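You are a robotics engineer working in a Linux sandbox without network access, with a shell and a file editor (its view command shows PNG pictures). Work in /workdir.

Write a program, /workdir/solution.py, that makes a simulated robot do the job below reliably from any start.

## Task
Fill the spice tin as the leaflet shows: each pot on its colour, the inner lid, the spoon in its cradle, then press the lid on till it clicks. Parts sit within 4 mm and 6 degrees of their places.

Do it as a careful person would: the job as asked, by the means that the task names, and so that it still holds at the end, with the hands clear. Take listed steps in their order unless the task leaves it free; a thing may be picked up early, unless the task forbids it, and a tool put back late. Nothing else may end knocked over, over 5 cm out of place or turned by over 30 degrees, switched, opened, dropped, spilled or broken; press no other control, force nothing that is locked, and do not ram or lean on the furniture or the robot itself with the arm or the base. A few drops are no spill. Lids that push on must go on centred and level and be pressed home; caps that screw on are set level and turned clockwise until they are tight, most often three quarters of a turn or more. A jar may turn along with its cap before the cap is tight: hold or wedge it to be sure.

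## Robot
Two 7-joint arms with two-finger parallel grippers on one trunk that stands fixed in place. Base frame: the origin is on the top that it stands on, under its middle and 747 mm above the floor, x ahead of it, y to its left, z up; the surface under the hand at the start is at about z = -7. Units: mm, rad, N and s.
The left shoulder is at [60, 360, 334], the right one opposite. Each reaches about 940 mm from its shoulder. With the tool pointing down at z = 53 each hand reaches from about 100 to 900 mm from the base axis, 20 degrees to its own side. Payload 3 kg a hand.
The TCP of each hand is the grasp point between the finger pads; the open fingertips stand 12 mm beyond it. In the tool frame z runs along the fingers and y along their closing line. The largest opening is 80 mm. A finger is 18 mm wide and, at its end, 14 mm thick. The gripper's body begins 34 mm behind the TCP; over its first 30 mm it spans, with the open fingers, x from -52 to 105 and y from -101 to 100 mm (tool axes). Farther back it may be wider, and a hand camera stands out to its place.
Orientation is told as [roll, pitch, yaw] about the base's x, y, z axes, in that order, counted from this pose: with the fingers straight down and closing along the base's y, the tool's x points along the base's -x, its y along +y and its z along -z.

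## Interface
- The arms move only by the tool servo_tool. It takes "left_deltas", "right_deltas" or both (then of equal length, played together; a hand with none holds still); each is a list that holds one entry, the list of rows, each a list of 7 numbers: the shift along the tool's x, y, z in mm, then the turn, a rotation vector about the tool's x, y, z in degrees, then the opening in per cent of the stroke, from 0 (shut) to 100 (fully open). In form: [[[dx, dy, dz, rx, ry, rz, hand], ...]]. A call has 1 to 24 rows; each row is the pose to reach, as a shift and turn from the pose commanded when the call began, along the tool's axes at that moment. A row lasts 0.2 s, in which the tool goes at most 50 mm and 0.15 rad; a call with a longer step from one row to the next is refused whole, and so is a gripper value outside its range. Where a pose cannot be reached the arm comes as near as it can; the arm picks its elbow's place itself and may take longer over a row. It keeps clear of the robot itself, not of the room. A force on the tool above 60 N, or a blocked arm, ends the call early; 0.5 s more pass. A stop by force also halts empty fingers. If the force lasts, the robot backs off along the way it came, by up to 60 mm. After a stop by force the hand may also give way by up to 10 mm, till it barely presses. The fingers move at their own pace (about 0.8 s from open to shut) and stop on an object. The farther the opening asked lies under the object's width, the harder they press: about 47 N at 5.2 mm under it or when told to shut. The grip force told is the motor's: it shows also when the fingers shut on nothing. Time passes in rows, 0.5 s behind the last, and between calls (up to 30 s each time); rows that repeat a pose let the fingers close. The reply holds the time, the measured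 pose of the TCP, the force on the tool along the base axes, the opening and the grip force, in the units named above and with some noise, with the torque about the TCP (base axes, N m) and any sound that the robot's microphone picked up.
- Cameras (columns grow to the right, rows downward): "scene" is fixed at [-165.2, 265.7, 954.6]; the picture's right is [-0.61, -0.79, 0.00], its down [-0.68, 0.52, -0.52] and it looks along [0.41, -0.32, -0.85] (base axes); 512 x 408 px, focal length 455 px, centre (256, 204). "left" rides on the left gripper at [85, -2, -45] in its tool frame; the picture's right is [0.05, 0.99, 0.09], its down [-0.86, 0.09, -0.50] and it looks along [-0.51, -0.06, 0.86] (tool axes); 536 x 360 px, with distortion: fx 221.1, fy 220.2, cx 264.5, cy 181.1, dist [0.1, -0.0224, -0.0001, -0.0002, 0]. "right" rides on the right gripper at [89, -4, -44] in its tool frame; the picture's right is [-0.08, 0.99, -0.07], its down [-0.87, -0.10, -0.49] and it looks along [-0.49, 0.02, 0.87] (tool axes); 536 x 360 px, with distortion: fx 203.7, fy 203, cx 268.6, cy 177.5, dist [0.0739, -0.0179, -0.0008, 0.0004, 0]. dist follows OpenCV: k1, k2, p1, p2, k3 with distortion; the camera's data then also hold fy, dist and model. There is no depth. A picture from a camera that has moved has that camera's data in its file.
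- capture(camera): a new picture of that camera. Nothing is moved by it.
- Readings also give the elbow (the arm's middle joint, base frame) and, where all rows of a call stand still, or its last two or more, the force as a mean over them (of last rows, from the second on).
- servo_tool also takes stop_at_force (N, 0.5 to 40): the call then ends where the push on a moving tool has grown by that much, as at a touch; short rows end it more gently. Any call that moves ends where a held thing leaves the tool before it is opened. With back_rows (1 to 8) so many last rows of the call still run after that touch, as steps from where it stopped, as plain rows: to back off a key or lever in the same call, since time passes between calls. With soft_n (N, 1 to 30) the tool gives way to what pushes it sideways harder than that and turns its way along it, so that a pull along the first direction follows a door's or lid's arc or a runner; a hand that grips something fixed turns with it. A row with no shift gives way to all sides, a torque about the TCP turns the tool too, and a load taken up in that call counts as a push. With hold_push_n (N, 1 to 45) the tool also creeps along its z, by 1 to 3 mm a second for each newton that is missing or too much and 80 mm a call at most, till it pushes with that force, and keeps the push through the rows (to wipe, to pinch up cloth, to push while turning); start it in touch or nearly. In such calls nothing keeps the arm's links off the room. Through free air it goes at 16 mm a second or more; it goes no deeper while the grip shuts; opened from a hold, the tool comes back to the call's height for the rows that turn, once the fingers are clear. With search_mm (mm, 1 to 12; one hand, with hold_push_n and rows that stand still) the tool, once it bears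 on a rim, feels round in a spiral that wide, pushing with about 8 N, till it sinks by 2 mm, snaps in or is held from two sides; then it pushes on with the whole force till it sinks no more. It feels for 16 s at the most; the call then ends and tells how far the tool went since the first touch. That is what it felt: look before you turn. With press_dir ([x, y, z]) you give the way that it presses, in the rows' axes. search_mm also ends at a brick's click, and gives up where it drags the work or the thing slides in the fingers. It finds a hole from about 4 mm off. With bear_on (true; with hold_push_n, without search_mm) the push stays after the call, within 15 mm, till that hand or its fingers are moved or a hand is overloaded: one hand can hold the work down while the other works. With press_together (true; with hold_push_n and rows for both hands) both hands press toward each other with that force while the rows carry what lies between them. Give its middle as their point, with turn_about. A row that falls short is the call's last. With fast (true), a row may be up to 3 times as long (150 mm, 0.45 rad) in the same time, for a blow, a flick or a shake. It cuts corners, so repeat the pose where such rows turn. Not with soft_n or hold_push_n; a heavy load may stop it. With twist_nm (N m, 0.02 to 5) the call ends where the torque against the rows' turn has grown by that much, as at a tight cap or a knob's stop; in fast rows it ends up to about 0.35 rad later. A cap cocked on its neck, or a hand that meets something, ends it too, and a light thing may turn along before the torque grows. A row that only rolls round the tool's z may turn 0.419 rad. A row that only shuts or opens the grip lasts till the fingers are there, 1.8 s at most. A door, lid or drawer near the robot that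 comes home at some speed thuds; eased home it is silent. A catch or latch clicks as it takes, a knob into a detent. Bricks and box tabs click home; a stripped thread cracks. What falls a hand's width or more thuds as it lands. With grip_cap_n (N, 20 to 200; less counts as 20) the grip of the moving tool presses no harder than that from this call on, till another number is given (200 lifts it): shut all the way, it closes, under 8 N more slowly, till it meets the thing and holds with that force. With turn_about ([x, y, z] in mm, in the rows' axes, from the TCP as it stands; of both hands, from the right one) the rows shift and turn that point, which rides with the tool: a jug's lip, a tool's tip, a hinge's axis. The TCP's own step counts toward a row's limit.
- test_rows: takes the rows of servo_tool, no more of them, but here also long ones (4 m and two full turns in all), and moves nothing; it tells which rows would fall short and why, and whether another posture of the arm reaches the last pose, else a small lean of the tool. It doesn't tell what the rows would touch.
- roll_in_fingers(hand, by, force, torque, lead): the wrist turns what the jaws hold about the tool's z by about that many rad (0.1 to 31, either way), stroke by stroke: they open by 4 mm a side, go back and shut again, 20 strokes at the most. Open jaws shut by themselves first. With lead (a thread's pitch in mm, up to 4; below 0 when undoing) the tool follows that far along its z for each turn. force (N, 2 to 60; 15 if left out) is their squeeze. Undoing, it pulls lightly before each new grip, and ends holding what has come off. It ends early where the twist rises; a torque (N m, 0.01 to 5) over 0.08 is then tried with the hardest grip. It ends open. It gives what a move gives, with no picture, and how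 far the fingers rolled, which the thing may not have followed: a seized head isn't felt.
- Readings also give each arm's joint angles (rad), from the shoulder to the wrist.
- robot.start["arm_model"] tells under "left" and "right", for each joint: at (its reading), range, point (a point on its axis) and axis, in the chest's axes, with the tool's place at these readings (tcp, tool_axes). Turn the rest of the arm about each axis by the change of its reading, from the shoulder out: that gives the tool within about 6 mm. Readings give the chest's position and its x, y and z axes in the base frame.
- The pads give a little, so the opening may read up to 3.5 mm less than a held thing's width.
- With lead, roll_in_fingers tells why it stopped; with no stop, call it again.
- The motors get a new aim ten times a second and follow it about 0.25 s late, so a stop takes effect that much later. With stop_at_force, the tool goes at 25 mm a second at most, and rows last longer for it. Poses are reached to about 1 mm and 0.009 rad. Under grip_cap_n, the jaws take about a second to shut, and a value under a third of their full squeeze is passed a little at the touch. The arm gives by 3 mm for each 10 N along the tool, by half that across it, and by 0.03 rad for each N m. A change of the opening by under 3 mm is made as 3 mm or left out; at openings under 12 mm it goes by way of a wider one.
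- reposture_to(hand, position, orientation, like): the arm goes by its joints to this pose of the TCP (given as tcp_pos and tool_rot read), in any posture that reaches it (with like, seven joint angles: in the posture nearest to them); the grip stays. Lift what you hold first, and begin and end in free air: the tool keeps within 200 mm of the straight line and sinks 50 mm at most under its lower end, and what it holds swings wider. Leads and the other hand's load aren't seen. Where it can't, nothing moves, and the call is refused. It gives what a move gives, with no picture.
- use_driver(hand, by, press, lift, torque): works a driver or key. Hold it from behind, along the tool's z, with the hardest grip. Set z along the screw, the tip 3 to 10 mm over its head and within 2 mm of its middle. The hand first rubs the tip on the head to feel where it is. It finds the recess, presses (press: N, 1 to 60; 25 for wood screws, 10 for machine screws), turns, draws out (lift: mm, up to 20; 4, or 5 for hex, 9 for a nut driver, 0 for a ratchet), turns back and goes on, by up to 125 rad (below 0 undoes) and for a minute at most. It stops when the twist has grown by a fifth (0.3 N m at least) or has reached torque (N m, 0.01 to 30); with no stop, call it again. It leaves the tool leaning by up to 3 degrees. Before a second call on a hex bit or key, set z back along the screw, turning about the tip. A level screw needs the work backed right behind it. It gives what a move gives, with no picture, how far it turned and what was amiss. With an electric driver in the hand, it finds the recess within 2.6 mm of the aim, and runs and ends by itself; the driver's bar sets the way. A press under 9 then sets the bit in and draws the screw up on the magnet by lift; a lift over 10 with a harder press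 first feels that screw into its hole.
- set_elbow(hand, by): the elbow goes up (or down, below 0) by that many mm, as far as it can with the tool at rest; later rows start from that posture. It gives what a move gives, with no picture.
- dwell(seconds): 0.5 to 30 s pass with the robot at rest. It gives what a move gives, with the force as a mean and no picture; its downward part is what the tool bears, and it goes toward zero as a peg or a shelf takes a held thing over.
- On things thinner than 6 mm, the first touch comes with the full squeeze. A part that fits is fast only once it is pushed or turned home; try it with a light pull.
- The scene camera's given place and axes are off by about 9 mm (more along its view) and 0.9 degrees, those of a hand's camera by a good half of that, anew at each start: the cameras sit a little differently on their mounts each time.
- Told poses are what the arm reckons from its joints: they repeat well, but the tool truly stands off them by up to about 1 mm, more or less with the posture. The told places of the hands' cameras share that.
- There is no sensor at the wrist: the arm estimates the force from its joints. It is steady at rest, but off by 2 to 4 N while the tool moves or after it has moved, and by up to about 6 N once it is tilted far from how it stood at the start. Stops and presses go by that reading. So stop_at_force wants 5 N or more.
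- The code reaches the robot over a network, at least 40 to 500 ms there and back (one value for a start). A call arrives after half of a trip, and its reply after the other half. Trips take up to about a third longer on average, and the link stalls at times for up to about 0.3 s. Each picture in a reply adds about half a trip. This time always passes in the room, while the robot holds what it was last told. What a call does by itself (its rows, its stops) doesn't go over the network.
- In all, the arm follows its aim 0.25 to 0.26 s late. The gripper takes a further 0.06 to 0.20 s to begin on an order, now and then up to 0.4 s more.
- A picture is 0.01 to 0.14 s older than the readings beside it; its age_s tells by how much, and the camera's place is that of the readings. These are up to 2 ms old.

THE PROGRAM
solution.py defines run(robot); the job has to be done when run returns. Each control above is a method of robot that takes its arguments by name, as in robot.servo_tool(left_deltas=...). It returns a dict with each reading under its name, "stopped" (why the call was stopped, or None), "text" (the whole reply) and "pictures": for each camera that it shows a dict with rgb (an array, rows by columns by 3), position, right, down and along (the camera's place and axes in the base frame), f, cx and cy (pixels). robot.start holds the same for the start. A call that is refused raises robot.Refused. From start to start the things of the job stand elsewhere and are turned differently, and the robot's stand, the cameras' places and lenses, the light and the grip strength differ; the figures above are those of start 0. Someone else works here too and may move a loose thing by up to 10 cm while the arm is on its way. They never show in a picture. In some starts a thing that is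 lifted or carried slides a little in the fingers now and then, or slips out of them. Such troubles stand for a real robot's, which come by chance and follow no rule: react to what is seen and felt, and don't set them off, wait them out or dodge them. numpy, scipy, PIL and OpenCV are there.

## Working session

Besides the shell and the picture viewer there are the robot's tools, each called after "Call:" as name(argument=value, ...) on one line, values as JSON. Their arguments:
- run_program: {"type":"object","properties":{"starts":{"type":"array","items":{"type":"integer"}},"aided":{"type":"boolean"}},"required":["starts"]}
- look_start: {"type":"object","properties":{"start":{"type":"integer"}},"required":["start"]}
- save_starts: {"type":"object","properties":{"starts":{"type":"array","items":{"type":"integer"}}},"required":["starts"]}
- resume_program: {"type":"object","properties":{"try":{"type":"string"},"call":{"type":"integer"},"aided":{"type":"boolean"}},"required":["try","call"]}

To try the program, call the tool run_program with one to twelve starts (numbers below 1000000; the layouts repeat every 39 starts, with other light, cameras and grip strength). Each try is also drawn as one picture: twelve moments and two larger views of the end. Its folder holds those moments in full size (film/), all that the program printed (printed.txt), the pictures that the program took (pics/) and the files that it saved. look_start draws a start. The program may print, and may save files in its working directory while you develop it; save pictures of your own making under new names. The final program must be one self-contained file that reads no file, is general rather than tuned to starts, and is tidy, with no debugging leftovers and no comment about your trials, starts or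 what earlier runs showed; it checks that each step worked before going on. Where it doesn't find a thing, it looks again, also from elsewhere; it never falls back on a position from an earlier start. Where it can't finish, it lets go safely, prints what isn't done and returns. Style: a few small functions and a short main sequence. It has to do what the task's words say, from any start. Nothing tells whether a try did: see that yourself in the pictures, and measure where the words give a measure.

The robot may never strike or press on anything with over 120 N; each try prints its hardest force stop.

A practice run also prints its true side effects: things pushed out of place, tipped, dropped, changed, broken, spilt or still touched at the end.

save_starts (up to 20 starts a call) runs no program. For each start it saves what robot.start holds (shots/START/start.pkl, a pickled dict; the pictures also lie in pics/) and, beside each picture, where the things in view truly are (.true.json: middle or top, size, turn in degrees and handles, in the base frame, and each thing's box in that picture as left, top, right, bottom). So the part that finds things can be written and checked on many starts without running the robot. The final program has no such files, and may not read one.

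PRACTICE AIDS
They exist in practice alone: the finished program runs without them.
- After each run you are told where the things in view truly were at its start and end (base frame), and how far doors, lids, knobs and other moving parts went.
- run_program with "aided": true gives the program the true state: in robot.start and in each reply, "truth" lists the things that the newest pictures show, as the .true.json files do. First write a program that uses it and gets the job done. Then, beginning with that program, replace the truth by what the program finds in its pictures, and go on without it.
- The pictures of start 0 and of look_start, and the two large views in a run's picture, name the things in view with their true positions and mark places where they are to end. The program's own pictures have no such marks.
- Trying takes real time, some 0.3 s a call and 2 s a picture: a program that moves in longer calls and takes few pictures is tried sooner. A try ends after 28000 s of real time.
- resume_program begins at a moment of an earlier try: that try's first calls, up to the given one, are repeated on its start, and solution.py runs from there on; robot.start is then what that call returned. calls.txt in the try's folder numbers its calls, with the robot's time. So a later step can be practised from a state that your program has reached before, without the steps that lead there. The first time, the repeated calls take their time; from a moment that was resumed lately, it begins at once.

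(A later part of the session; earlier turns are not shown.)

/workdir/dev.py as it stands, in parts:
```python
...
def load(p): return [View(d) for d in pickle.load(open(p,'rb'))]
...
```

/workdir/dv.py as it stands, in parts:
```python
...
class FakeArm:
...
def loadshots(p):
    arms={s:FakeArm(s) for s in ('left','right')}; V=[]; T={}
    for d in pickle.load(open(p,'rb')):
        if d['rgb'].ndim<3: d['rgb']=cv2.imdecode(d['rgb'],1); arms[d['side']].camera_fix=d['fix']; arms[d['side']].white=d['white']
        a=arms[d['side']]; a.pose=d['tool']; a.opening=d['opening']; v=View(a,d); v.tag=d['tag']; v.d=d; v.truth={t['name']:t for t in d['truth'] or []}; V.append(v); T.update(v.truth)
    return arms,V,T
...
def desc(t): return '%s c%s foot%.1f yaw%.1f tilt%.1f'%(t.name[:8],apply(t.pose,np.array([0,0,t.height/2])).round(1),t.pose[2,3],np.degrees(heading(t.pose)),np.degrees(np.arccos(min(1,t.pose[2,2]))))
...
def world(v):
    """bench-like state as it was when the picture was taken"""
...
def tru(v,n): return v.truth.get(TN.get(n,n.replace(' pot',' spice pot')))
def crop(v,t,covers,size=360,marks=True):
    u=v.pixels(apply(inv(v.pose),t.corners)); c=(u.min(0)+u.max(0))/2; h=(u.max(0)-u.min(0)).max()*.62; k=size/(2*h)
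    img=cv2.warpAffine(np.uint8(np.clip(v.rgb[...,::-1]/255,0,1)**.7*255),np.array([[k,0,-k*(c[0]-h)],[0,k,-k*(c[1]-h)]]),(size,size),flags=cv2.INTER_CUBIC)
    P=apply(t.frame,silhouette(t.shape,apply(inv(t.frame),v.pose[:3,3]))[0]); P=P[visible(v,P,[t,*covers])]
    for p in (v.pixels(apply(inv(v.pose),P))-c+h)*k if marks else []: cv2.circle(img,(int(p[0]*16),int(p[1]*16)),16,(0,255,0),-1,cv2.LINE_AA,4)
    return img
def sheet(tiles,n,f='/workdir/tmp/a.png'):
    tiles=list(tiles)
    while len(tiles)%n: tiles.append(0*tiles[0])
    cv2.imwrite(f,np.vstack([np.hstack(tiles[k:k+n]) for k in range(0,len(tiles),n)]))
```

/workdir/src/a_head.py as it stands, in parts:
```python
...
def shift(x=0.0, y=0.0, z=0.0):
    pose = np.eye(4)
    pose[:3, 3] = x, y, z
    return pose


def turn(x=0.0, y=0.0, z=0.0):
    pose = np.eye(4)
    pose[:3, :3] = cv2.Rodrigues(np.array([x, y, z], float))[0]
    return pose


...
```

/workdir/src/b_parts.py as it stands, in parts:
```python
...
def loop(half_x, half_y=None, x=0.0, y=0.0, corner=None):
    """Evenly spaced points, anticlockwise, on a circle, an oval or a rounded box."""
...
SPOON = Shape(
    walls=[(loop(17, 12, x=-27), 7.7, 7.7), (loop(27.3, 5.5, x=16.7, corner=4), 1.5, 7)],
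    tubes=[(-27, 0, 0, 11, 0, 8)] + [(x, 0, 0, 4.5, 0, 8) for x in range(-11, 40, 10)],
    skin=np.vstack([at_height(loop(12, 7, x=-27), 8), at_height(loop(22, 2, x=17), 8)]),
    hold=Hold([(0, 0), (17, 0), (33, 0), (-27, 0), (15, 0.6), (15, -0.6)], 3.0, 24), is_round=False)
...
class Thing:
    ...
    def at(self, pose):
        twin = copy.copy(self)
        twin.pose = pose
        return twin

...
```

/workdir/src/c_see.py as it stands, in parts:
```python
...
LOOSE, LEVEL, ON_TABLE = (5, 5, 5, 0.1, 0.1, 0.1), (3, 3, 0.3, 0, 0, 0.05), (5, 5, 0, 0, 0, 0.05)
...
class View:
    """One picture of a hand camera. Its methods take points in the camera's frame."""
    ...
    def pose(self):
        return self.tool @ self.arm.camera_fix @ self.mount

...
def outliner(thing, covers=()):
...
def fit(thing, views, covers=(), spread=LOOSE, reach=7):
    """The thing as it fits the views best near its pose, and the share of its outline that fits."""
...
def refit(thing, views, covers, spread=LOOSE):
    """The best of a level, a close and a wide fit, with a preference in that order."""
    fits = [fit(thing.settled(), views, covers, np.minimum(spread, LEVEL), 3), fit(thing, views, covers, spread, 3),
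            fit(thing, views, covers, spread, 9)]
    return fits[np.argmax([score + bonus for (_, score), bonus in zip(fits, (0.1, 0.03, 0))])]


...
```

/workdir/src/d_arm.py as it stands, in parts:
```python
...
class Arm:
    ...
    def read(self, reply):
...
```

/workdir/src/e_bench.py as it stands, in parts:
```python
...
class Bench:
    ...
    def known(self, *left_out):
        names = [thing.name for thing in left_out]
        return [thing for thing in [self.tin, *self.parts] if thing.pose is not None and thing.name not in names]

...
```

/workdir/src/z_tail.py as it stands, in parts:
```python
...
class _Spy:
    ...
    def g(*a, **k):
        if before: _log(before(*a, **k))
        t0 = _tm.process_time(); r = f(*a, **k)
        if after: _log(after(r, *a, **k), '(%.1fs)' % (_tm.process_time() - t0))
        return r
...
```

```bash
cd /workdir && awk '$1>=436 && $1<=552' runs/021_start29/log.txt | grep -v "test " | cut -c1-220; cat tmp/t9.py; cat dv.py
```

```text
 437.5      servo l [332.2 189.9  87. ] rot [ 0. 10. 15.] F [ 0.  -0.8  4.5] w 17.2 q [ 0.3 -0.   0.3  2.9  0.3  0.4  0.5] stopped in row 11 (left hand): TOUCH
 437.5   lower ok dz -1.2 (0.1s)
 438.9      servo l [332.2 189.9  86.9] rot [ 0. 10. 15.] F [ 0.8 -0.6  0.8] w 26.2 q [ 0.3 -0.   0.3  2.9  0.3  0.4  0.5] 
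 440.0      servo l [336.5 191.3 111.3] rot [ 0. 10. 15.] F [ 0.6 -1.6 -1.4] w 26.2 q [ 0.3 -0.1  0.3  2.9  0.3  0.5  0.5] 
 441.5      servo l [336.3 191.4 153.3] rot [ 0. 10. 15.] F [-0.3 -0.2 -0.8] w 26.2 q [ 0.3 -0.3  0.3  2.9  0.3  0.7  0.5] 
 441.5   track #67 ok sc0.78 mm0.10 inner lid c[332.4 189.8  79. ] yaw-87.2 tilt0.0 ERR [ 0.4 -0.2 -0. ] dyaw -0.2 ttilt 0 (0.2s)
 441.5   seated? True [0.6 2.8] (0.0s)
 441.5   track #67 ok sc0.85 mm0.00 tin c[332.7 190.4  47. ] yaw-89.9 tilt0.0 ERR [ 0.7  0.4 -0. ] dyaw 0.1 ttilt 0 (0.4s)
 441.5   seated? True [0.8 2.7] (0.0s)
 441.5 PUT spoon
 441.5   seated? False [210.3   0.7] (0.0s)
 441.5   move left (0.1s)
 447.0      servo l [248.4  -8.1 152.6] rot [  0.  20. -91.] F [ 0.4 -0.6  0.2] w 39.1 q [ 0.6  0.1  0.6  2.5 -0.2  0.9 -0.3] 
 447.0   track #68 ok sc0.72 mm0.14 spoon c[248.4  -7.3  21.5] yaw-90.2 tilt3.6 ERR [-0.6 -0.3  1.5] dyaw -0.2 ttilt 0 (0.1s)
 449.5      servo l [248.5  -8.5 152.5] rot [ -2.  23. -91.] F [-0.5 -0.2  1.5] w 39.1 q [ 0.6  0.1  0.6  2.4 -0.2  1.  -0.3] 
 453.7      servo l [250.4 -20.5  64. ] rot [ -2.  23. -91.] F [-0.6 -1.4  2.3] w 39.1 q [ 0.6  0.4  0.5  2.3 -0.4  0.9 -0.1] 
 453.7   track #69 ok sc0.73 mm0.20 spoon c[248.8  -7.7  21.5] yaw-90.1 tilt0.0 ERR [-0.2 -0.7  1.5] dyaw -0.1 ttilt 0 (0.1s)
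 456.7      servo l [249.   -7.3  35.2] rot [  0.  20. -90.] F [-0.2 -2.2  2.2] w 39.1 q [ 0.7  0.4  0.4  2.4 -0.5  0.7 -0. ] 
 458.4      servo l [249.1  -7.2  35. ] rot [  0.  20. -90.] F [-0.2 -2.   2.2] w 10.2 q [ 0.7  0.4  0.4  2.4 -0.5  0.7 -0. ] 
 460.4      servo l [248.4  -7.2 152.9] rot [  0.  20. -90.] F [-0.7 -1.8 -1.4] w 10.2 q [ 0.6  0.1  0.6  2.5 -0.2  0.9 -0.3] 
 463.3      servo l [283.7 189.4 152.6] rot [  0.  20. -90.] F [ 1.  -1.6  0.3] w 10.2 q [ 0.4 -0.3  0.4  2.9 -0.2  0.8 -0.6] 
 463.3   track #70 ok sc0.76 mm0.00 tin c[332.6 190.   47. ] yaw-87.6 tilt0.0 ERR [ 0.6 -0.  -0. ] dyaw 2.4 ttilt 0 (0.2s)
 463.3   track held #70 ok sc0.58 mm-1.00 spoon c[283.4 189.  139.5] yaw-90.7 tilt0.0 ERR [-0.6  0.   1.5] dyaw -0.7 ttilt 0 (0.0s)
 466.2      servo l [285.1 188.7 110.5] rot [  0.  20. -87.] F [ 0.3 -0.9  1.1] w 10.2 q [ 0.4 -0.2  0.4  2.9 -0.3  0.6 -0.5] 
 468.9      servo l [283.9 188.4  95.7] rot [  0.  20. -87.] F [ 0.6 -1.4  3.1] w 10.2 q [ 0.4 -0.1  0.4  2.9 -0.4  0.6 -0.4] stopped in row 10 (left hand): TOUCH
 468.9   lower ok dz 2.3 (0.1s)
 470.4      servo l [284.  188.3  95.8] rot [  0.  20. -87.] F [ 0.8 -1.2  2.8] w 20.2 q [ 0.4 -0.1  0.4  2.9 -0.4  0.6 -0.4] 
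 471.4      servo l [284.5 180.  118.7] rot [  0.  20. -87.] F [ 0.9 -1.6 -0.2] w 20.2 q [ 0.4 -0.2  0.4  2.9 -0.3  0.7 -0.5] 
 472.7      servo l [284.1 179.6 153.2] rot [  0.  20. -87.] F [-0.4 -0.6 -0.2] w 20.2 q [ 0.4 -0.3  0.4  2.9 -0.2  0.8 -0.6] 
 472.7   track #72 ok sc0.84 mm0.20 spoon c[284.1 188.   80.5] yaw-86.5 tilt1.8 ERR [ 0.1 -1.   0.5] dyaw 0.5 ttilt 0 (0.1s)
 472.7   seated? True [0.2 2.1] (0.0s)
 472.7   track #72 ok sc0.58 mm0.00 tin c[332.3 189.9  47. ] yaw-87.3 tilt0.0 ERR [ 0.3 -0.1 -0. ] dyaw 2.7 ttilt 0 (0.5s)
 472.7   seated? True [0.5 2. ] (0.0s)
 476.8      servo l [349.6 179.4 241.9] rot [ -0.  20. -32.] F [-1.4  0.3 -1.7] w 20.2 q [ 0.3 -0.3  0.3  2.6  0.1  1.2 -0.1] 
 476.8   track #73 ok sc0.88 mm0.15 inner lid c[331.4 189.3  78.4] yaw-87.2 tilt0.0 ERR [ 0.4 -0.7 -0.6] dyaw -0.2 ttilt 0 (0.1s)
 476.8   seated? True [1.5 0.1] (0.0s)
 476.8 ok inner lid
 476.8   seated? True [1.5 0.1] (0.0s)
 476.8   seated? True [1.5 0.1] (0.0s)
 476.8   track #73 ok sc0.68 mm0.13 spoon c[284.7 188.6  75.4] yaw-86.5 tilt0.8 ERR [ 0.7 -0.4 -4.6] dyaw 0.5 ttilt 0 (0.0s)
 476.8   seated? False [5.1 1.1] (0.0s)
 476.8 PUT spoon
 478.2      servo l [357.  175.8 265.2] rot [ -0.  20. -32.] F [-0.3 -1.7 -1.6] w 20.2 q [ 0.3 -0.3  0.3  2.5  0.1  1.3 -0.1] 
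 479.4      servo l [357.  175.6 265.6] rot [ -0.  20. -32.] F [-0.4 -1.8 -1.8] w 20.2 q [ 0.3 -0.3  0.3  2.5  0.1  1.3 -0.1] 
 481.7      servo l [303.3 174.3 214.5] rot [  0.  21. -37.] F [ 0.9 -1.3  0.6] w 20.2 q [ 0.3 -0.4  0.3  2.7  0.1  1.1 -0.1] 
 487.6      servo l [372.  199.9 236.1] rot [   0.   -8. -173.] F [-1.4 -0.6  0.4] w 20.2 q [ 0.6 -0.4 -0.2  2.7  0.   0.9 -2.6] 
 493.4      servo l [328.9 187.  251. ] rot [-12.  14.  -6.] F [0.8 0.7 0.2] w 20.2 q [ 0.2 -0.5  0.2  2.8  0.4  1.1  0.1] 
 495.3      servo l [298.3 198.8 253.3] rot [-0. 20. 38.] F [ 1.2 -0.8 -0.3] w 20.2 q [ 0.1 -0.7  0.3  2.9  0.5  1.2  0.7] 
 495.3   SEEK #78 True spoon c[284.6 188.8  76.7] yaw-86.2 tilt6.8 ERR [ 0.6 -0.2 -3.3] dyaw 0.8 ttilt 0 (8.4s)
 495.3   track #78 ok sc0.78 mm0.00 tin c[332.2 189.9  47. ] yaw-87.2 tilt0.0 ERR [ 0.2 -0.1 -0. ] dyaw 2.8 ttilt 0 (0.2s)
 495.3   seated? False [4.  6.8] (0.0s)
 495.3   move left (0.1s)
 508.9      servo l [281.6 214.6 154. ] rot [  5.  36. -84.] F [ 1.1 -2.5  1. ] w 39.1 q [ 0.3 -0.3  0.6  2.9 -0.3  1.  -0.4] 
 508.9   track #79 ok sc0.63 mm0.20 spoon c[284.7 187.6  76.7] yaw-86.3 tilt0.0 ERR [ 0.7 -1.4 -3.3] dyaw 0.7 ttilt 0 (0.1s)
 511.4      servo l [287.2 154.2 153.1] rot [ -0.  10. -86.] F [ 1.2 -0.4  0.3] w 39.1 q [ 0.4 -0.3  0.4  2.9  0.   0.7 -0.7] 
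 513.4      servo l [286.8 149.5 120. ] rot [ -0.  10. -86.] F [-0.3 -0.5  2.5] w 39.1 q [ 0.4 -0.2  0.5  2.9 -0.   0.5 -0.7] 
 513.4   track #80 ok sc0.78 mm0.17 spoon c[284.1 187.9  80. ] yaw-86.7 tilt1.1 ERR [ 0.1 -1.1 -0. ] dyaw 0.3 ttilt 0 (0.1s)
 516.3      servo l [286.2 154.8  91.5] rot [  1.  11. -86.] F [-0.8 -1.   2. ] w 39.1 q [ 0.3 -0.1  0.5  2.9 -0.2  0.4 -0.5] 
 518.0      servo l [286.1 154.7  91.5] rot [  1.  11. -86.] F [-0.3 -0.9  2.9] w 33.1 q [ 0.3 -0.1  0.5  2.9 -0.3  0.4 -0.5] 
 519.6      servo l [285.2 154.7 153.6] rot [  1.  11. -86.] F [ 0.  -0.9 -2.4] w 33.1 q [ 0.4 -0.3  0.5  2.9  0.   0.7 -0.7] 
 521.6      servo l [285.3 153.9 152.2] rot [  1.  10. -87.] F [ 0.7 -0.7 -0.9] w 33.1 q [ 0.4 -0.3  0.5  2.9  0.   0.6 -0.8] 
 521.6   track #81 LOST sc0.10 mm-1.00 tin c[332.2 189.9  47. ] yaw-87.2 tilt0.0 ERR [ 0.2 -0.1 -0. ] dyaw 2.8 ttilt 0 (0.3s)
 521.6   track #81 LOST sc0.10 mm-1.00 tin c[332.2 189.9  47. ] yaw-87.2 tilt0.0 ERR [ 0.2 -0.1 -0. ] dyaw 2.8 ttilt 0 (0.3s)
 525.6      servo l [352.4 177.9 214.8] rot [ -1.  20. -32.] F [-1.6 -1.3 -2.8] w 33.1 q [ 0.1 -0.2  0.4  2.6  0.1  1.1 -0.1] 
 525.6   track #82 LOST sc0.06 mm-1.00 tin c[332.2 189.9  47. ] yaw-87.2 tilt0.0 ERR [ 0.2 -0.1 -0. ] dyaw 2.8 ttilt 0 (0.3s)
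 529.4      servo l [323.3 225.6 251.3] rot [  0.   6. -77.] F [ 1.1 -2.2 -2.1] w 33.1 q [ 0.3 -0.7  0.2  2.9  0.1  1.  -0.9] 
 534.1      servo l [296.5 181.9 251.6] rot [-0.  6. 13.] F [ 1.2 -0.3 -1. ] w 33.1 q [ 0.1 -0.7  0.5  2.9  0.5  1.1  0.5] 
 534.1   SEEK #84 False tin c[332.2 189.9  47. ] yaw-87.2 tilt0.0 ERR [ 0.2 -0.1 -0. ] dyaw 2.8 ttilt 0 (3.2s)
 534.1   SEEK #84 True tin c[ 103.1 -207.4   44.5] yaw-71.9 tilt4.3 ERR [-228.9 -397.4   -2.5] dyaw 18.1 ttilt 0 (7.0s)
 546.8      servo l [296.5 181.2 320.2] rot [-0.  6. 13.] F [-0.4 -0.6 -1.2] w 33.1 q [ 0.1 -0.8  0.4  2.8  0.4  1.3  0.5] 
 549.9      repos l [  67.5 -120.5  320.3] rot [  0.  -0. -72.] F [ 1.3 -0.8  0. ] w 33.0 q [ 1.5 -0.2  0.1  2.3  0.   1.   0.3] 
 549.9 TROUBLE the left arm finds no way
 551.6      servo l [  67.8 -120.3  320.4] rot [  0.  -0. -72.] F [ 1.1 -0.9 -0.6] w 33.0 q [ 1.5 -0.2  0.1  2.3  0.   1.   0.3] 
import sys; sys.path.insert(0,'/workdir')
from dv import *
tiles=[]
arms,V,T=loadshots(f'runs/{sys.argv[1]}/shots.pkl'); name=sys.argv[2]
for i in map(int,sys.argv[3:]):
    v=V[i]; b=world(V[min(i+1,len(V)-1)]); sp=b.T[name]; t=tru(v,name) or tru(V[i+1],name)
    tp=sp.at(shift(*t['centre'])@turn(z=np.radians(t['yaw']))@shift(z=-sp.height/2))
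    print(i,t['centre'],t['size'],t['yaw'],t['tilt'],desc(sp),b.tin.pose[2,3].round(1))
    im=crop(v,tp,[],300,False); cv2.putText(im,str(i),(3,18),0,.6,(0,0,255),2); tiles.append(im)
sheet(tiles,4)
"""offline helpers built on the real source"""
import pickle,time,glob,json,sys,os
for f in sorted(glob.glob('/workdir/src/[a-h]_*.py')): exec(compile(open(f).read(),f,'exec'))
np.set_printoptions(precision=2,suppress=True,linewidth=200)
class FakeArm:
    def __init__(s,side): s.side=side; s.camera_fix=np.eye(4); s.white=np.full(3,170.)
def loadshots(p):
    arms={s:FakeArm(s) for s in ('left','right')}; V=[]; T={}
    for d in pickle.load(open(p,'rb')):
        if d['rgb'].ndim<3: d['rgb']=cv2.imdecode(d['rgb'],1); arms[d['side']].camera_fix=d['fix']; arms[d['side']].white=d['white']
        a=arms[d['side']]; a.pose=d['tool']; a.opening=d['opening']; v=View(a,d); v.tag=d['tag']; v.d=d; v.truth={t['name']:t for t in d['truth'] or []}; V.append(v); T.update(v.truth)
    return arms,V,T
def draw(v,things,k=2,covers=()):
    img=cv2.resize(np.uint8(v.rgb[...,::-1]),None,fx=k,fy=k,interpolation=cv2.INTER_CUBIC)
    for t in things:
        P=apply(t.frame,silhouette(t.shape,apply(inv(t.frame),v.pose[:3,3]))[0]); P=P[visible(v,P,[t,*covers])]
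        for u in (v.pixels(apply(inv(v.pose),P))+.5)*k-.5: cv2.circle(img,(int(u[0]*16),int(u[1]*16)),12,(0,255,0),-1,cv2.LINE_AA,4)
    return img
def desc(t): return '%s c%s foot%.1f yaw%.1f tilt%.1f'%(t.name[:8],apply(t.pose,np.array([0,0,t.height/2])).round(1),t.pose[2,3],np.degrees(heading(t.pose)),np.degrees(np.arccos(min(1,t.pose[2,2]))))
SH={'tin':TIN,'inner lid':INNER_LID,'spoon':SPOON,'lid':LID}
TN={'tin':'steel spice tin','lid':'spice tin lid','inner lid':'flat inner lid','spoon':'brass spice spoon'}
def world(v):
    """bench-like state as it was when the picture was taken"""
    d=v.d; v.arm.camera_fix=d['fix']; v.arm.white=d['white']
    b=Bench.__new__(Bench); W=dict(zip('purple orange yellow red green black blue'.split(),WELLS))
    col={'tin':None,'inner lid':POT_COLOURS['black'],'spoon':BRASS,'lid':WALNUT}; st={'tin':None,'inner lid':shift(z=LEDGE),'spoon':CRADLE,'lid':shift(z=LID_SEAT)}
    for c in W: col[c+' pot']=POT_COLOURS[c]; st[c+' pot']=shift(*W[c],FLOOR)
    b.T={n:Thing(n,SH.get(n,POT),d['scale'],p,col[n],st[n]) for n,p in d['things'].items()}
    b.tin=b.T['tin']; b.parts=[t for n,t in b.T.items() if n!='tin']; b.seated=[b.T[n] for n in d['seated']]; b.layout=d['layout']
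    b.arm=v.arm; v.arm.look=lambda:v; v.arm.load=None; b.dead_ends=[]
    return b
def tru(v,n): return v.truth.get(TN.get(n,n.replace(' pot',' spice pot')))
def crop(v,t,covers,size=360,marks=True):
    u=v.pixels(apply(inv(v.pose),t.corners)); c=(u.min(0)+u.max(0))/2; h=(u.max(0)-u.min(0)).max()*.62; k=size/(2*h)
    img=cv2.warpAffine(np.uint8(np.clip(v.rgb[...,::-1]/255,0,1)**.7*255),np.array([[k,0,-k*(c[0]-h)],[0,k,-k*(c[1]-h)]]),(size,size),flags=cv2.INTER_CUBIC)
    P=apply(t.frame,silhouette(t.shape,apply(inv(t.frame),v.pose[:3,3]))[0]); P=P[visible(v,P,[t,*covers])]
    for p in (v.pixels(apply(inv(v.pose),P))-c+h)*k if marks else []: cv2.circle(img,(int(p[0]*16),int(p[1]*16)),16,(0,255,0),-1,cv2.LINE_AA,4)
    return img
def sheet(tiles,n,f='/workdir/tmp/a.png'):
    tiles=list(tiles)
    while len(tiles)%n: tiles.append(0*tiles[0])
    cv2.imwrite(f,np.vstack([np.hstack(tiles[k:k+n]) for k in range(0,len(tiles),n)]))
```

```bash
cd /workdir && cat > tmp/u1.py <<'EOF'
import sys; sys.path.insert(0,'/workdir')
from dv import *
tiles=[]
for run,idx in (('021_start29',(69,71,73,75)),('021_start34',(71,72,73,74)),('021_start7',(67,72,74,75)),('021_start4',(88,91,93,97))):
    arms,V,T=loadshots(f'runs/{run}/shots.pkl')
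    for i in idx:
        v=V[i]; b=world(V[min(i+1,len(V)-1)]); sp=b.T['spoon']; t=tru(v,'spoon') or tru(V[i+1],'spoon')
        tp=sp.at(shift(*t['centre'])@turn(z=np.radians(t['yaw']))@shift(z=-sp.height/2))
        print(run,i,t['centre'],np.array(t['size'])/sp.scale,t['yaw'],t['tilt'],desc(sp),b.tin.pose[2,3].round(1),round(sp.scale,3))
        im=crop(v,tp,[],340,True); cv2.putText(im,run[4:]+' '+str(i),(3,18),0,.6,(0,0,255),2); tiles.append(im)
sheet(tiles,4)
EOF
python3 tmp/u1.py
```

```text
021_start29 69 [249.0, -7.0, 20.0] [88.02 23.74  7.91] -90.0 0 spoon c[283.7 189.4 139.6] foot135.6 yaw-90.0 tilt0.2 9.6 1.011
021_start29 71 [284.0, 189.0, 80.0] [88.02 23.74  7.91] -87.0 0 spoon c[283.6 188.   80.3] foot76.3 yaw-87.6 tilt0.0 9.6 1.011
021_start29 73 [284.0, 189.0, 80.0] [88.02 23.74  7.91] -87.0 0 spoon c[284.7 188.6  75.4] foot71.3 yaw-86.5 tilt0.8 9.6 1.011
021_start29 75 [284.0, 189.0, 80.0] [88.02 23.74  7.91] -87.0 0 spoon c[284.7 188.6  75.4] foot71.3 yaw-86.5 tilt0.8 9.6 1.011
021_start34 71 [260.0, 143.0, 16.0] [87.37 23.56  7.85] -92.0 0 spoon c[301.5 344.5 135.1] foot131.1 yaw-92.2 tilt0.1 5.0 1.019
021_start34 72 [301.0, 344.0, 136.0] [87.37 23.56  7.85] -92.0 1 spoon c[300.6 344.7  76.3] foot72.2 yaw-92.2 tilt0.2 5.0 1.019
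021_start34 73 [304.0, 343.0, 76.0] [87.37 23.56  7.85] -94.0 0 spoon c[300.6 344.7  76.3] foot72.2 yaw-92.2 tilt0.2 5.0 1.019
021_start34 74 [304.0, 343.0, 76.0] [87.37 23.56  7.85] -94.0 0 spoon c[304.8 343.9  71.9] foot67.8 yaw-93.2 tilt2.9 5.0 1.019
021_start7 67 [194.0, -290.0, 17.0] [87.   23.9   7.65] -94.0 0 spoon c[403.2 131.3 141.4] foot137.2 yaw176.0 tilt0.4 5.0 1.046
021_start7 72 [402.0, 131.0, 10.0] [87.   23.9   7.65] 176.0 0 spoon c[237.2 -98.7 140.5] foot136.4 yaw-94.1 tilt0.1 5.0 1.046
021_start7 74 [236.0, -93.0, 81.0] [87.   23.9   7.65] -97.0 13 spoon c[237.7 -93.3  78.2] foot74.1 yaw-94.9 tilt0.4 5.0 1.046
021_start7 75 [236.0, -93.0, 81.0] [87.   23.9   7.65] -97.0 13 spoon c[237.4 -94.4  78.2] foot74.0 yaw-97.5 tilt0.0 5.0 1.046
021_start4 88 [209.0, -292.0, 13.0] [87.74 24.01  8.31] -95.0 0 spoon c[431.5 133.1 141. ] foot136.6 yaw-4.8 tilt0.2 2.2 1.083
021_start4 91 [433.0, 133.0, 7.0] [87.74 24.01  8.31] -5.0 0 spoon c[430.6 133.1   1.3] foot-3.1 yaw-5.3 tilt3.7 2.2 1.083
021_start4 93 [433.0, 133.0, 7.0] [87.74 24.01  8.31] -5.0 0 spoon c[260.2 -92.7 143.6] foot139.3 yaw-95.8 tilt0.3 2.2 1.083
021_start4 97 [260.0, -93.0, 78.0] [87.74 24.01  8.31] -96.0 0 spoon c[261.4 -93.2  74.6] foot70.3 yaw-95.2 tilt2.8 2.2 1.083
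```

View /workdir/tmp/a.png

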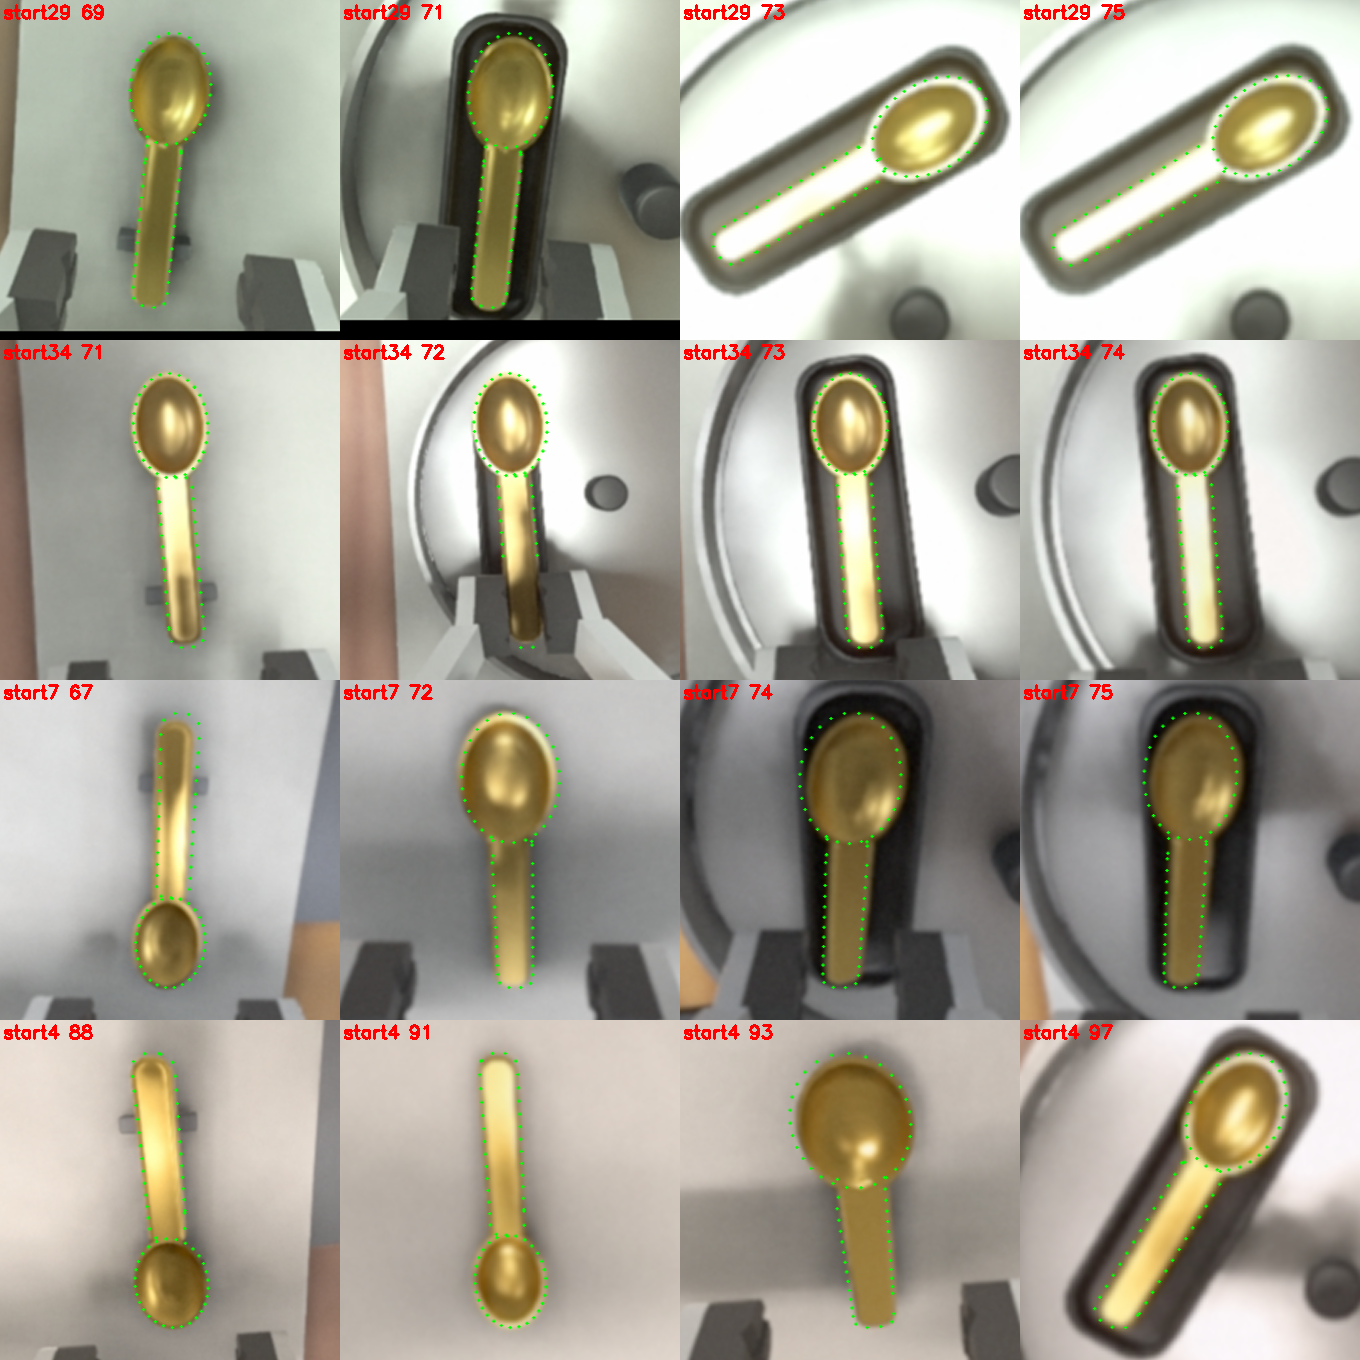

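```bash
cd /workdir && cat > tmp/u2.py <<'EOF'
import sys; sys.path.insert(0,'/workdir')
from dv import *
# collect spoon cases: (views, bench, truth)
cases=[]
for f in sorted(glob.glob('runs/021*/shots.pkl')+glob.glob('runs/01[5-9]*/shots.pkl')):
    D=pickle.load(open(f,'rb')); keep=[]
    for i,d in enumerate(D):
        t=[t for t in d['truth'] or [] if t['name']=='brass spice spoon']
        if t and 'spoon' in d['things'] and d['things']['spoon'] is not None and 'inner lid' in d['seated'] and norm(np.array(t[0]['centre'])-d['tool'][:3,3])<200 and t[0]['tilt']<2: keep.append(dict(d,idx=i,run=f.split('/')[1]))
    cases+=keep[:14]
pickle.dump(cases,open('tmp/spoon.pkl','wb')); print(len(cases))
EOF
python3 tmp/u2.py; cat > tmp/u3.py <<'EOF'
import sys; sys.path.insert(0,'/workdir')
from dv import *
V=[]
for d in pickle.load(open('tmp/spoon.pkl','rb')):
    d['rgb']=cv2.imdecode(d['rgb'],1); a=FakeArm(d['side']); a.camera_fix=d['fix']; a.white=d['white']; a.pose=d['tool']; a.opening=d['opening']
    v=View(a,d); v.d=d; v.truth={t['name']:t for t in d['truth']}; V.append(v)
B=(loop(17, 12, x=-27), 7.7, 7.7); H=(loop(27.3, 5.5, x=16.7, corner=4), 1.5, 7)
def I(d,z=7.7): return (loop(17-d,12-d,x=-27),z,z)
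def HH(w,lo,hi,l=27.3): return (loop(l, w, x=16.7, corner=min(4,w-.5)), lo, hi)
variants={'old':[B,H],'in1.3':[B,I(1.3),H],'in1.8':[B,I(1.8),H],'in1.5,h5':[B,I(1.5),HH(5,2,7.5,27)],'in1.5,h2':[B,I(1.5),H,HH(4.2,8,8,26)],
 'mid':[I(.6),HH(5,2,7.5,27)]}
for k,(name,walls) in enumerate(variants.items()):
    if k%2!=int(sys.argv[1]): continue
    rng=np.random.default_rng(0); E=[]
    for v in V:
        b=world(v); t=tru(v,'spoon'); sp=b.T['spoon']; sp.shape=SPOON._replace(walls=walls)
        c=np.array(t['centre']); tp=sp.at(shift(*c+rng.normal(0,1,3)*(1,1,0))@turn(z=np.radians(t['yaw']+rng.normal(0,1)))@shift(z=-sp.height/2))
        cov=[x for x in b.known(sp)]
        f,s=fit(tp,[v],cov,LOOSE,3); g,s2=fit(tp,[v],cov,LEVEL,3); r,s3=refit(tp,[v],cov)
        E.append([(f.middle-c)[2],np.degrees(np.arccos(f.pose[2,2])),s,s2,norm(r.middle-c),norm((g.middle-c)[:2])])
    E=np.array(E); print('%-10s free dz mean %.1f sd %.1f tilt %.1f  sc %.2f level sc %.2f min %.2f | refit err mean %.2f >2.5: %d >4: %d | lev xy %.2f'%(name,E[:,0].mean(),E[:,0].std(),E[:,1].mean(),E[:,2].mean(),E[:,3].mean(),np.quantile(E[:,3],.03),E[:,4].mean(),(E[:,4]>2.5).sum(),(E[:,4]>4).sum(),E[:,5].mean()),len(E))
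EOF
cat tmp/par.sh; (OMP_NUM_THREADS=1 python3 tmp/u3.py 0 & OMP_NUM_THREADS=1 python3 tmp/u3.py 1; wait)
```

```text
123
#!/bin/bash
cd /workdir; export OMP_NUM_THREADS=1; f=$1; shift
python3 $f 0 "$@" > tmp/o0.txt 2>&1 & python3 $f 1 "$@" > tmp/o1.txt 2>&1; wait; cat tmp/o0.txt tmp/o1.txt
in1.3      free dz mean -0.6 sd 2.1 tilt 2.4  sc 0.53 level sc 0.51 min 0.00 | refit err mean 1.29 >2.5: 12 >4: 4 | lev xy 1.01 123
in1.5,h5   free dz mean 0.3 sd 2.6 tilt 3.3  sc 0.53 level sc 0.48 min 0.00 | refit err mean 1.67 >2.5: 17 >4: 11 | lev xy 0.96 123
mid        free dz mean 0.0 sd 3.3 tilt 3.3  sc 0.58 level sc 0.49 min 0.00 | refit err mean 2.88 >2.5: 51 >4: 39 | lev xy 0.92 123
old        free dz mean -1.6 sd 2.4 tilt 2.5  sc 0.57 level sc 0.52 min 0.00 | refit err mean 2.17 >2.5: 30 >4: 23 | lev xy 1.04 123
in1.8      free dz mean -0.1 sd 2.4 tilt 2.7  sc 0.51 level sc 0.47 min 0.00 | refit err mean 1.55 >2.5: 21 >4: 7 | lev xy 1.03 123
in1.5,h2   free dz mean 0.0 sd 2.4 tilt 3.3  sc 0.51 level sc 0.48 min 0.00 | refit err mean 1.20 >2.5: 7 >4: 5 | lev xy 0.94 123
```

```bash
cd /workdir && python3 - <<'EOF'
s=open('tmp/u3.py').read()
i=s.index("variants="); j=s.index("for k,(name")
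s=s[:i]+"""def O(d,z=7.7): return (loop(17+d,12+d,x=-27),z,z)
variants={'in1.3':[B,I(1.3),H],'in1.0':[B,I(1.0),H],'1.3,h2':[B,I(1.3),H,HH(4.2,8,8,26)],'1.3,h2b':[B,I(1.3),H,HH(4.2,7.5,7.5,26)],'1.3,h2c':[B,I(1.3),H,HH(3.8,8,8,25.6)],
 'o.2':[O(.2),I(1.3),H,HH(4.2,8,8,26)],'z8':[O(0,8),I(1.3,8),H,HH(4.2,8,8,26)],'h6':[B,I(1.3),HH(5.5,1.5,6),HH(4.2,8,8,26)],'h2.5':[B,I(1.3),HH(5.5,2.5,6.5),HH(4.2,8,8,26)],'hb':[B,I(1.3),HH(5.5,2.5,6.5)]}
"""+s[j:]
s=s.replace("        E.append(","        if len(outliner(tp,cov)(v,inv(v.pose)@tp.frame)[0])>20: E.append(")
open('tmp/u3.py','w').write(s)
EOF
tmp/par.sh tmp/u3.py
```

```text
in1.3      free dz mean -0.7 sd 2.2 tilt 2.8  sc 0.61 level sc 0.59 min 0.42 | refit err mean 1.31 >2.5: 12 >4: 4 | lev xy 0.98 106
1.3,h2     free dz mean -0.4 sd 2.5 tilt 3.5  sc 0.59 level sc 0.56 min 0.39 | refit err mean 1.37 >2.5: 11 >4: 5 | lev xy 0.90 107
1.3,h2c    free dz mean -0.0 sd 2.0 tilt 3.5  sc 0.56 level sc 0.55 min 0.38 | refit err mean 1.12 >2.5: 6 >4: 1 | lev xy 0.92 107
z8         free dz mean -0.6 sd 2.5 tilt 3.5  sc 0.59 level sc 0.57 min 0.40 | refit err mean 1.28 >2.5: 8 >4: 4 | lev xy 0.90 107
h2.5       free dz mean -0.3 sd 2.6 tilt 3.6  sc 0.58 level sc 0.56 min 0.39 | refit err mean 1.28 >2.5: 9 >4: 5 | lev xy 0.92 107
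in1.0      free dz mean -1.0 sd 2.4 tilt 2.7  sc 0.61 level sc 0.59 min 0.45 | refit err mean 1.39 >2.5: 11 >4: 5 | lev xy 0.97 106
1.3,h2b    free dz mean -0.4 sd 2.4 tilt 3.3  sc 0.58 level sc 0.56 min 0.39 | refit err mean 1.14 >2.5: 8 >4: 1 | lev xy 0.88 107
o.2        free dz mean -0.5 sd 2.5 tilt 3.6  sc 0.59 level sc 0.57 min 0.39 | refit err mean 1.14 >2.5: 5 >4: 2 | lev xy 0.93 107
h6         free dz mean -0.2 sd 2.6 tilt 3.8  sc 0.58 level sc 0.56 min 0.39 | refit err mean 1.41 >2.5: 13 >4: 5 | lev xy 0.90 107
hb         free dz mean -0.5 sd 2.3 tilt 2.7  sc 0.61 level sc 0.59 min 0.42 | refit err mean 1.27 >2.5: 8 >4: 4 | lev xy 0.98 106
```

```bash
cd /workdir && awk '$1>=382 && $1<=525' runs/021_start7/log.txt | grep -v "test " | sed 's/ q \[[^]]*\]//' | cut -c1-200
```

```text
 382.8      servo r [284.9 -98.  153. ] rot [ -0.  10. 130.] F [-0.9 -0.1 -0.1] w 27.0 
 382.8   track #65 ok sc0.64 mm0.10 inner lid c[ 287.9 -101.1   77.4] yaw-95.1 tilt0.0 ERR [-0.1  0.9 -0.6] dyaw -0.1 ttilt 0 (0.2s)
 382.8   seated? True [1.1 1. ] (0.0s)
 382.8   track #65 ok sc0.77 mm0.00 tin c[ 286.7 -101.3   43.7] yaw-94.0 tilt0.0 ERR [-0.3  0.7 -1.3] dyaw -0.0 ttilt 0 (0.4s)
 382.8   seated? True [1.2 1.1] (0.0s)
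 382.8 PUT spoon
 382.8   seated? False [205.6   0.4] (0.0s)
 382.8   move left STOPOVER [403.2 131.5   5. ] (4.5s)
 389.4      servo r [285.1 -97.3 320. ] rot [ -0.  10. 130.] F [-0.9  0.6 -0.3] w 27.0 
 392.8      repos r [ 430.7 -770.9  320.2] rot [  0.   0. -48.] F [-0.5  0.3  0.7] w 27.0 
 398.1      repos l [ 163.2 -108.8  320.2] rot [-0.  0. 86.] F [0.9 2.5 1.4] w 24.7 
 400.2      servo l [ 197.3 -261.3  152.6] rot [ 0. 20. 86.] F [-1.   1.1  2.1] w 39.9 
 400.2   track #66 ok sc0.51 mm0.20 spoon c[ 195.8 -290.    16.7] yaw-92.3 tilt0.0 ERR [ 1.8 -0.  -0.3] dyaw 1.7 ttilt 0 (0.1s)
 402.3      servo l [ 196.1 -261.8  153.2] rot [-0. 20. 87.] F [0.2 0.4 2.2] w 39.9 
 406.6      servo l [ 197.2 -251.4   59.5] rot [-0. 20. 88.] F [-2.5 -1.5  3.1] w 39.9 
 406.6   track #67 ok sc0.60 mm0.16 spoon c[ 196.1 -286.2   10.2] yaw-92.9 tilt3.7 ERR [ 2.1  3.8 -6.8] dyaw 1.1 ttilt 0 (0.1s)
 409.4      servo l [ 197.8 -259.4   24.9] rot [-0. 17. 87.] F [-1.7 -1.   2.7] w 39.9 
 410.7      servo l [ 197.4 -259.4   24.9] rot [-0. 17. 87.] F [-3.  -1.6  2.8] w 23.9 
 412.7      servo l [ 196.9 -259.   152.8] rot [-0. 17. 87.] F [-0.4 -0.4  2.5] w 23.9 
 418.1      servo l [350.8  -4.3 152. ] rot [  -6.   -6. -119.] F [0.2 0.6 0.6] w 23.9 
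 422.3      servo l [431.4 129.2 154.4] rot [ 0. 20. -4.] F [-1.5 -0.3  1.7] w 23.9 
 422.3   track held #68 ok sc0.74 mm-1.00 spoon c[401.1 131.3 145.4] yaw175.9 tilt0.1 ERR [ 1.1  0.3 -0.6] dyaw -0.1 ttilt 1 (0.0s)
 428.1      servo l [433.6 128.9  34.8] rot [ 0. 20. -3.] F [0.2 0.1 1.4] w 23.9 
 430.9      servo l [433.3 129.3  20.8] rot [ 0. 20. -4.] F [-1.2 -0.9  2.2] w 23.9 stopped in row 11 (left hand): TOUCH
 430.9   lower ok dz 2.5 (0.1s)
 432.2      servo l [433.3 129.3  20.8] rot [ 0. 20. -4.] F [-1.3 -1.1  2.1] w 32.7 
 433.2      servo l [441.8 129.1  44.3] rot [ 0. 20. -4.] F [0.2 0.8 0.5] w 32.7 
 434.9      servo l [442.4 129.4 153. ] rot [ 0. 20. -4.] F [-1.3 -0.9  1.8] w 32.7 
 434.9   track #70 ok sc0.77 mm0.15 spoon c[403.4 132.2   7.5] yaw175.4 tilt4.2 ERR [ 1.4  1.2 -2.5] dyaw -0.6 ttilt 0 (0.1s)
 434.9   seated? False [292.7  90.7] (0.0s)
 434.9   seated? False [292.7  90.7] (0.0s)
 434.9   move left (0.1s)
 440.7      servo l [409.7 130.1 153.2] rot [   2.    7. -149.] F [-1.1 -0.5  2.7] w 39.9 
 442.4      servo l [402.4 132.6 153. ] rot [ -1.  14. 175.] F [0.3 3.6 1.3] w 39.9 
 442.4   track #71 ok sc0.62 mm0.09 spoon c[402.2 132.9   7.5] yaw174.1 tilt0.0 ERR [ 0.2  1.9 -2.5] dyaw -1.9 ttilt 0 (0.0s)
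 444.5      servo l [402.2 132.4 152.7] rot [ -0.  10. 174.] F [0.  2.  2.8] w 39.9 
 449.1      servo l [396.  133.8  51.8] rot [ -0.  10. 174.] F [-2.8  0.6  1.1] w 39.9 
 449.1   track #72 ok sc0.56 mm0.11 spoon c[401.7 133.1   7.6] yaw174.5 tilt0.0 ERR [-0.3  2.1 -2.4] dyaw -1.5 ttilt 0 (0.1s)
 452.2      servo l [402.5 132.2  20.2] rot [  0.  10. 175.] F [-1.1  3.7  2.4] w 39.9 stopped in row 9 (left hand): TOUCH
 453.8      servo l [402.4 132.2  20.2] rot [  0.  10. 175.] F [-1.1  3.7  1.5] w 11.0 
 455.9      servo l [401.9 133.2 152.7] rot [  0.  10. 175.] F [-0.8 -0.1  1.7] w 11.0 
 460.2      servo l [237.2 -98.7 152.7] rot [  0.  10. -94.] F [-0.9  4.   2. ] w 11.0 
 460.2   track #73 ok sc0.65 mm0.00 tin c[288.5 -98.1  43.7] yaw-94.9 tilt0.0 ERR [ 0.5 -0.1 -1.3] dyaw -0.9 ttilt 0 (0.3s)
 460.2   track held #73 ok sc0.73 mm-1.00 spoon c[237.3 -98.5 142.4] yaw-94.3 tilt1.0 ERR [ 0.3 -0.5 -0.6] dyaw -0.3 ttilt 1 (0.0s)
 463.1      servo l [238.8 -93.9 105.5] rot [  1.  10. -94.] F [-1.3 -1.1  3.9] w 11.0 
 465.6      servo l [237.4 -93.5  94. ] rot [  1.  10. -94.] F [-1.3 -0.9  2.6] w 11.0 stopped in row 9 (left hand): TOUCH
 465.6   lower ok dz 5.5 (0.1s)
 466.9      servo l [237.4 -93.4  94. ] rot [  1.   9. -94.] F [-1.  -1.   1.8] w 19.8 
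 468.1      servo l [237.  -97.7 119. ] rot [  1.   9. -94.] F [0.6 2.8 1.5] w 19.8 
 469.1      servo l [236.9 -97.8 152.6] rot [  1.   9. -94.] F [-1.8  1.2  0.3] w 19.8 
 469.1   track #75 ok sc0.71 mm0.20 spoon c[237.4 -94.4  78.2] yaw-97.5 tilt0.0 ERR [ 1.4 -1.4 -2.8] dyaw -0.5 ttilt 13 (0.1s)
 469.1   seated? True [1.3 2.6] (0.0s)
 469.1   track #75 ok sc0.54 mm0.00 tin c[288.9 -98.8  43.7] yaw-94.7 tilt0.0 ERR [ 0.9 -0.8 -1.3] dyaw -0.7 ttilt 0 (0.5s)
 469.1   seated? True [1.5 2.8] (0.0s)
 471.8      servo l [ 299.  -116.5  238.3] rot [ -0.  20. -63.] F [-0.8  0.9  1.4] w 19.8 
 471.8   track #76 ok sc0.75 mm0.09 inner lid c[289.8 -98.8  75.3] yaw-94.9 tilt0.3 ERR [ 0.8  0.2 -2.7] dyaw 0.1 ttilt 0 (0.1s)
 471.8   seated? True [2.3 0.3] (0.0s)
 471.8 ok inner lid
 471.8   seated? True [2.3 0.3] (0.0s)
 471.8   seated? True [2.3 0.3] (0.0s)
 471.8   track #76 ok sc0.68 mm0.09 spoon c[236.6 -92.2  76.9] yaw-97.7 tilt6.1 ERR [ 0.6  0.8 -4.1] dyaw -0.7 ttilt 13 (0.0s)
 471.8   seated? False [3.6 6.8] (0.0s)
 471.8 PUT spoon
 473.0      servo l [ 302.2 -124.6  261.9] rot [ -0.  20. -64.] F [ 0.9 -0.3  2.1] w 19.8 
 473.9      servo l [ 302.2 -124.5  261.5] rot [ -0.  20. -64.] F [ 0.9 -0.4  2.1] w 19.8 
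 475.8      servo l [ 245.1 -114.3  210.5] rot [  0.  20. -69.] F [-0.6  1.1  4.3] w 19.8 
 481.3      servo l [ 271.3 -107.2  246.4] rot [  0.   6. 156.] F [-1.3  0.9  3.3] w 19.8 
 486.9      servo l [213.  -97.6 247.1] rot [ -3.   2. -36.] F [1.4 2.1 2.7] w 19.8 
 488.6      servo l [199.7 -96.2 247.6] rot [-0.  6.  6.] F [1.6 0.1 1.4] w 19.8 
 488.6   SEEK #81 True spoon c[237.6 -92.   82.6] yaw-98.0 tilt7.8 ERR [1.6 1.  1.6] dyaw -1.0 ttilt 13 (9.1s)
 488.6   track #81 ok sc0.57 mm0.00 tin c[289.7 -98.   43.7] yaw-94.9 tilt0.0 ERR [ 1.7  0.  -1.3] dyaw -0.9 ttilt 0 (0.2s)
 488.6   seated? False [5.1 8.4] (0.0s)
 488.6   move left (0.1s)
 502.4      servo l [236.9 -93.3 152.5] rot [  4.   7. -98.] F [-2.7  0.9  0.6] w 39.9 
 502.4   track #82 ok sc0.61 mm0.17 spoon c[237.4 -93.3  82.5] yaw-97.7 tilt0.0 ERR [ 1.4 -0.3  1.5] dyaw -0.7 ttilt 13 (0.1s)
 504.6      servo l [237.5 -93.3 152.9] rot [  0.   0. -98.] F [-2.5  0.5  1.6] w 39.9 
 506.3      servo l [236.9 -93.7 125.8] rot [ -0.   0. -97.] F [ 0.2 -0.3  3.1] w 39.9 
 506.3   track #83 ok sc0.69 mm0.14 spoon c[237.1 -94.   78.8] yaw-97.3 tilt4.7 ERR [ 1.1 -1.  -2.2] dyaw -0.3 ttilt 13 (0.1s)
 509.5      servo l [238.3 -95.3  93.7] rot [ -4.   1. -98.] F [ 0.6 -0.7  3.6] w 39.9 stopped in row 11 (left hand): TOUCH
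 511.2      servo l [238.1 -94.7  94. ] rot [ -4.   1. -98.] F [0.5 0.2 2.7] w 10.6 
 512.6      servo l [238.3 -94.9 152.5] rot [ -4.   1. -98.] F [-1.6 -0.1  2. ] w 10.6 
 514.4      servo l [239.8 -93.6 153.1] rot [ -0.  -0. -95.] F [-1.3  2.9  0.8] w 10.6 
 514.4   track #84 ok sc0.61 mm0.00 tin c[288.8 -98.1  43.7] yaw-95.7 tilt0.0 ERR [ 0.8 -0.1 -1.3] dyaw -1.7 ttilt 0 (0.3s)
 514.4   track held #84 ok sc0.60 mm-1.00 spoon c[238.7 -93.9 140.1] yaw-97.3 tilt4.8 ERR [-0.3 -0.9  0.1] dyaw -2.3 ttilt 8 (0.1s)
 517.2      servo l [239.3 -92.5 108. ] rot [  4.   1. -93.] F [-0.8 -0.3  2.4] w 10.6 
 520.0      servo l [238.9 -94.6  93.7] rot [  5.   1. -93.] F [-0.4  1.5  2.5] w 10.6 stopped in row 11 (left hand): TOUCH
 520.0   lower ok dz 2.4 (0.1s)
 521.4      servo l [239.5 -93.   94. ] rot [  5.   1. -93.] F [-0.3  0.6  1.3] w 20.5 
 522.4      servo l [236.6 -93.2 117.8] rot [  5.   1. -93.] F [-0.1  1.6  0.6] w 20.5 
 523.5      servo l [237.3 -94.  153.8] rot [  5.   1. -93.] F [-3.8  2.8  0.2] w 20.5 
 523.5   track #86 ok sc0.76 mm0.13 spoon c[237.6 -92.5  78.1] yaw-93.5 tilt0.0 ERR [ 0.6 -0.5 -0.9] dyaw 0.5 ttilt 0 (0.1s)
 523.5   seated? True [1.3 2.2] (0.0s)
 523.5   track #86 ok sc0.40 mm0.00 tin c[288.7 -98.1  43.7] yaw-96.5 tilt0.0 ERR [ 0.7 -0.1 -1.3] dyaw -2.5 ttilt 0 (0.5s)
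 523.5   seated? True [1.2 3. ] (0.0s)
 523.5 PUT lid
 523.5   seated? False [506.1   4.6] (0.0s)
 523.5   move right (0.1s)
```

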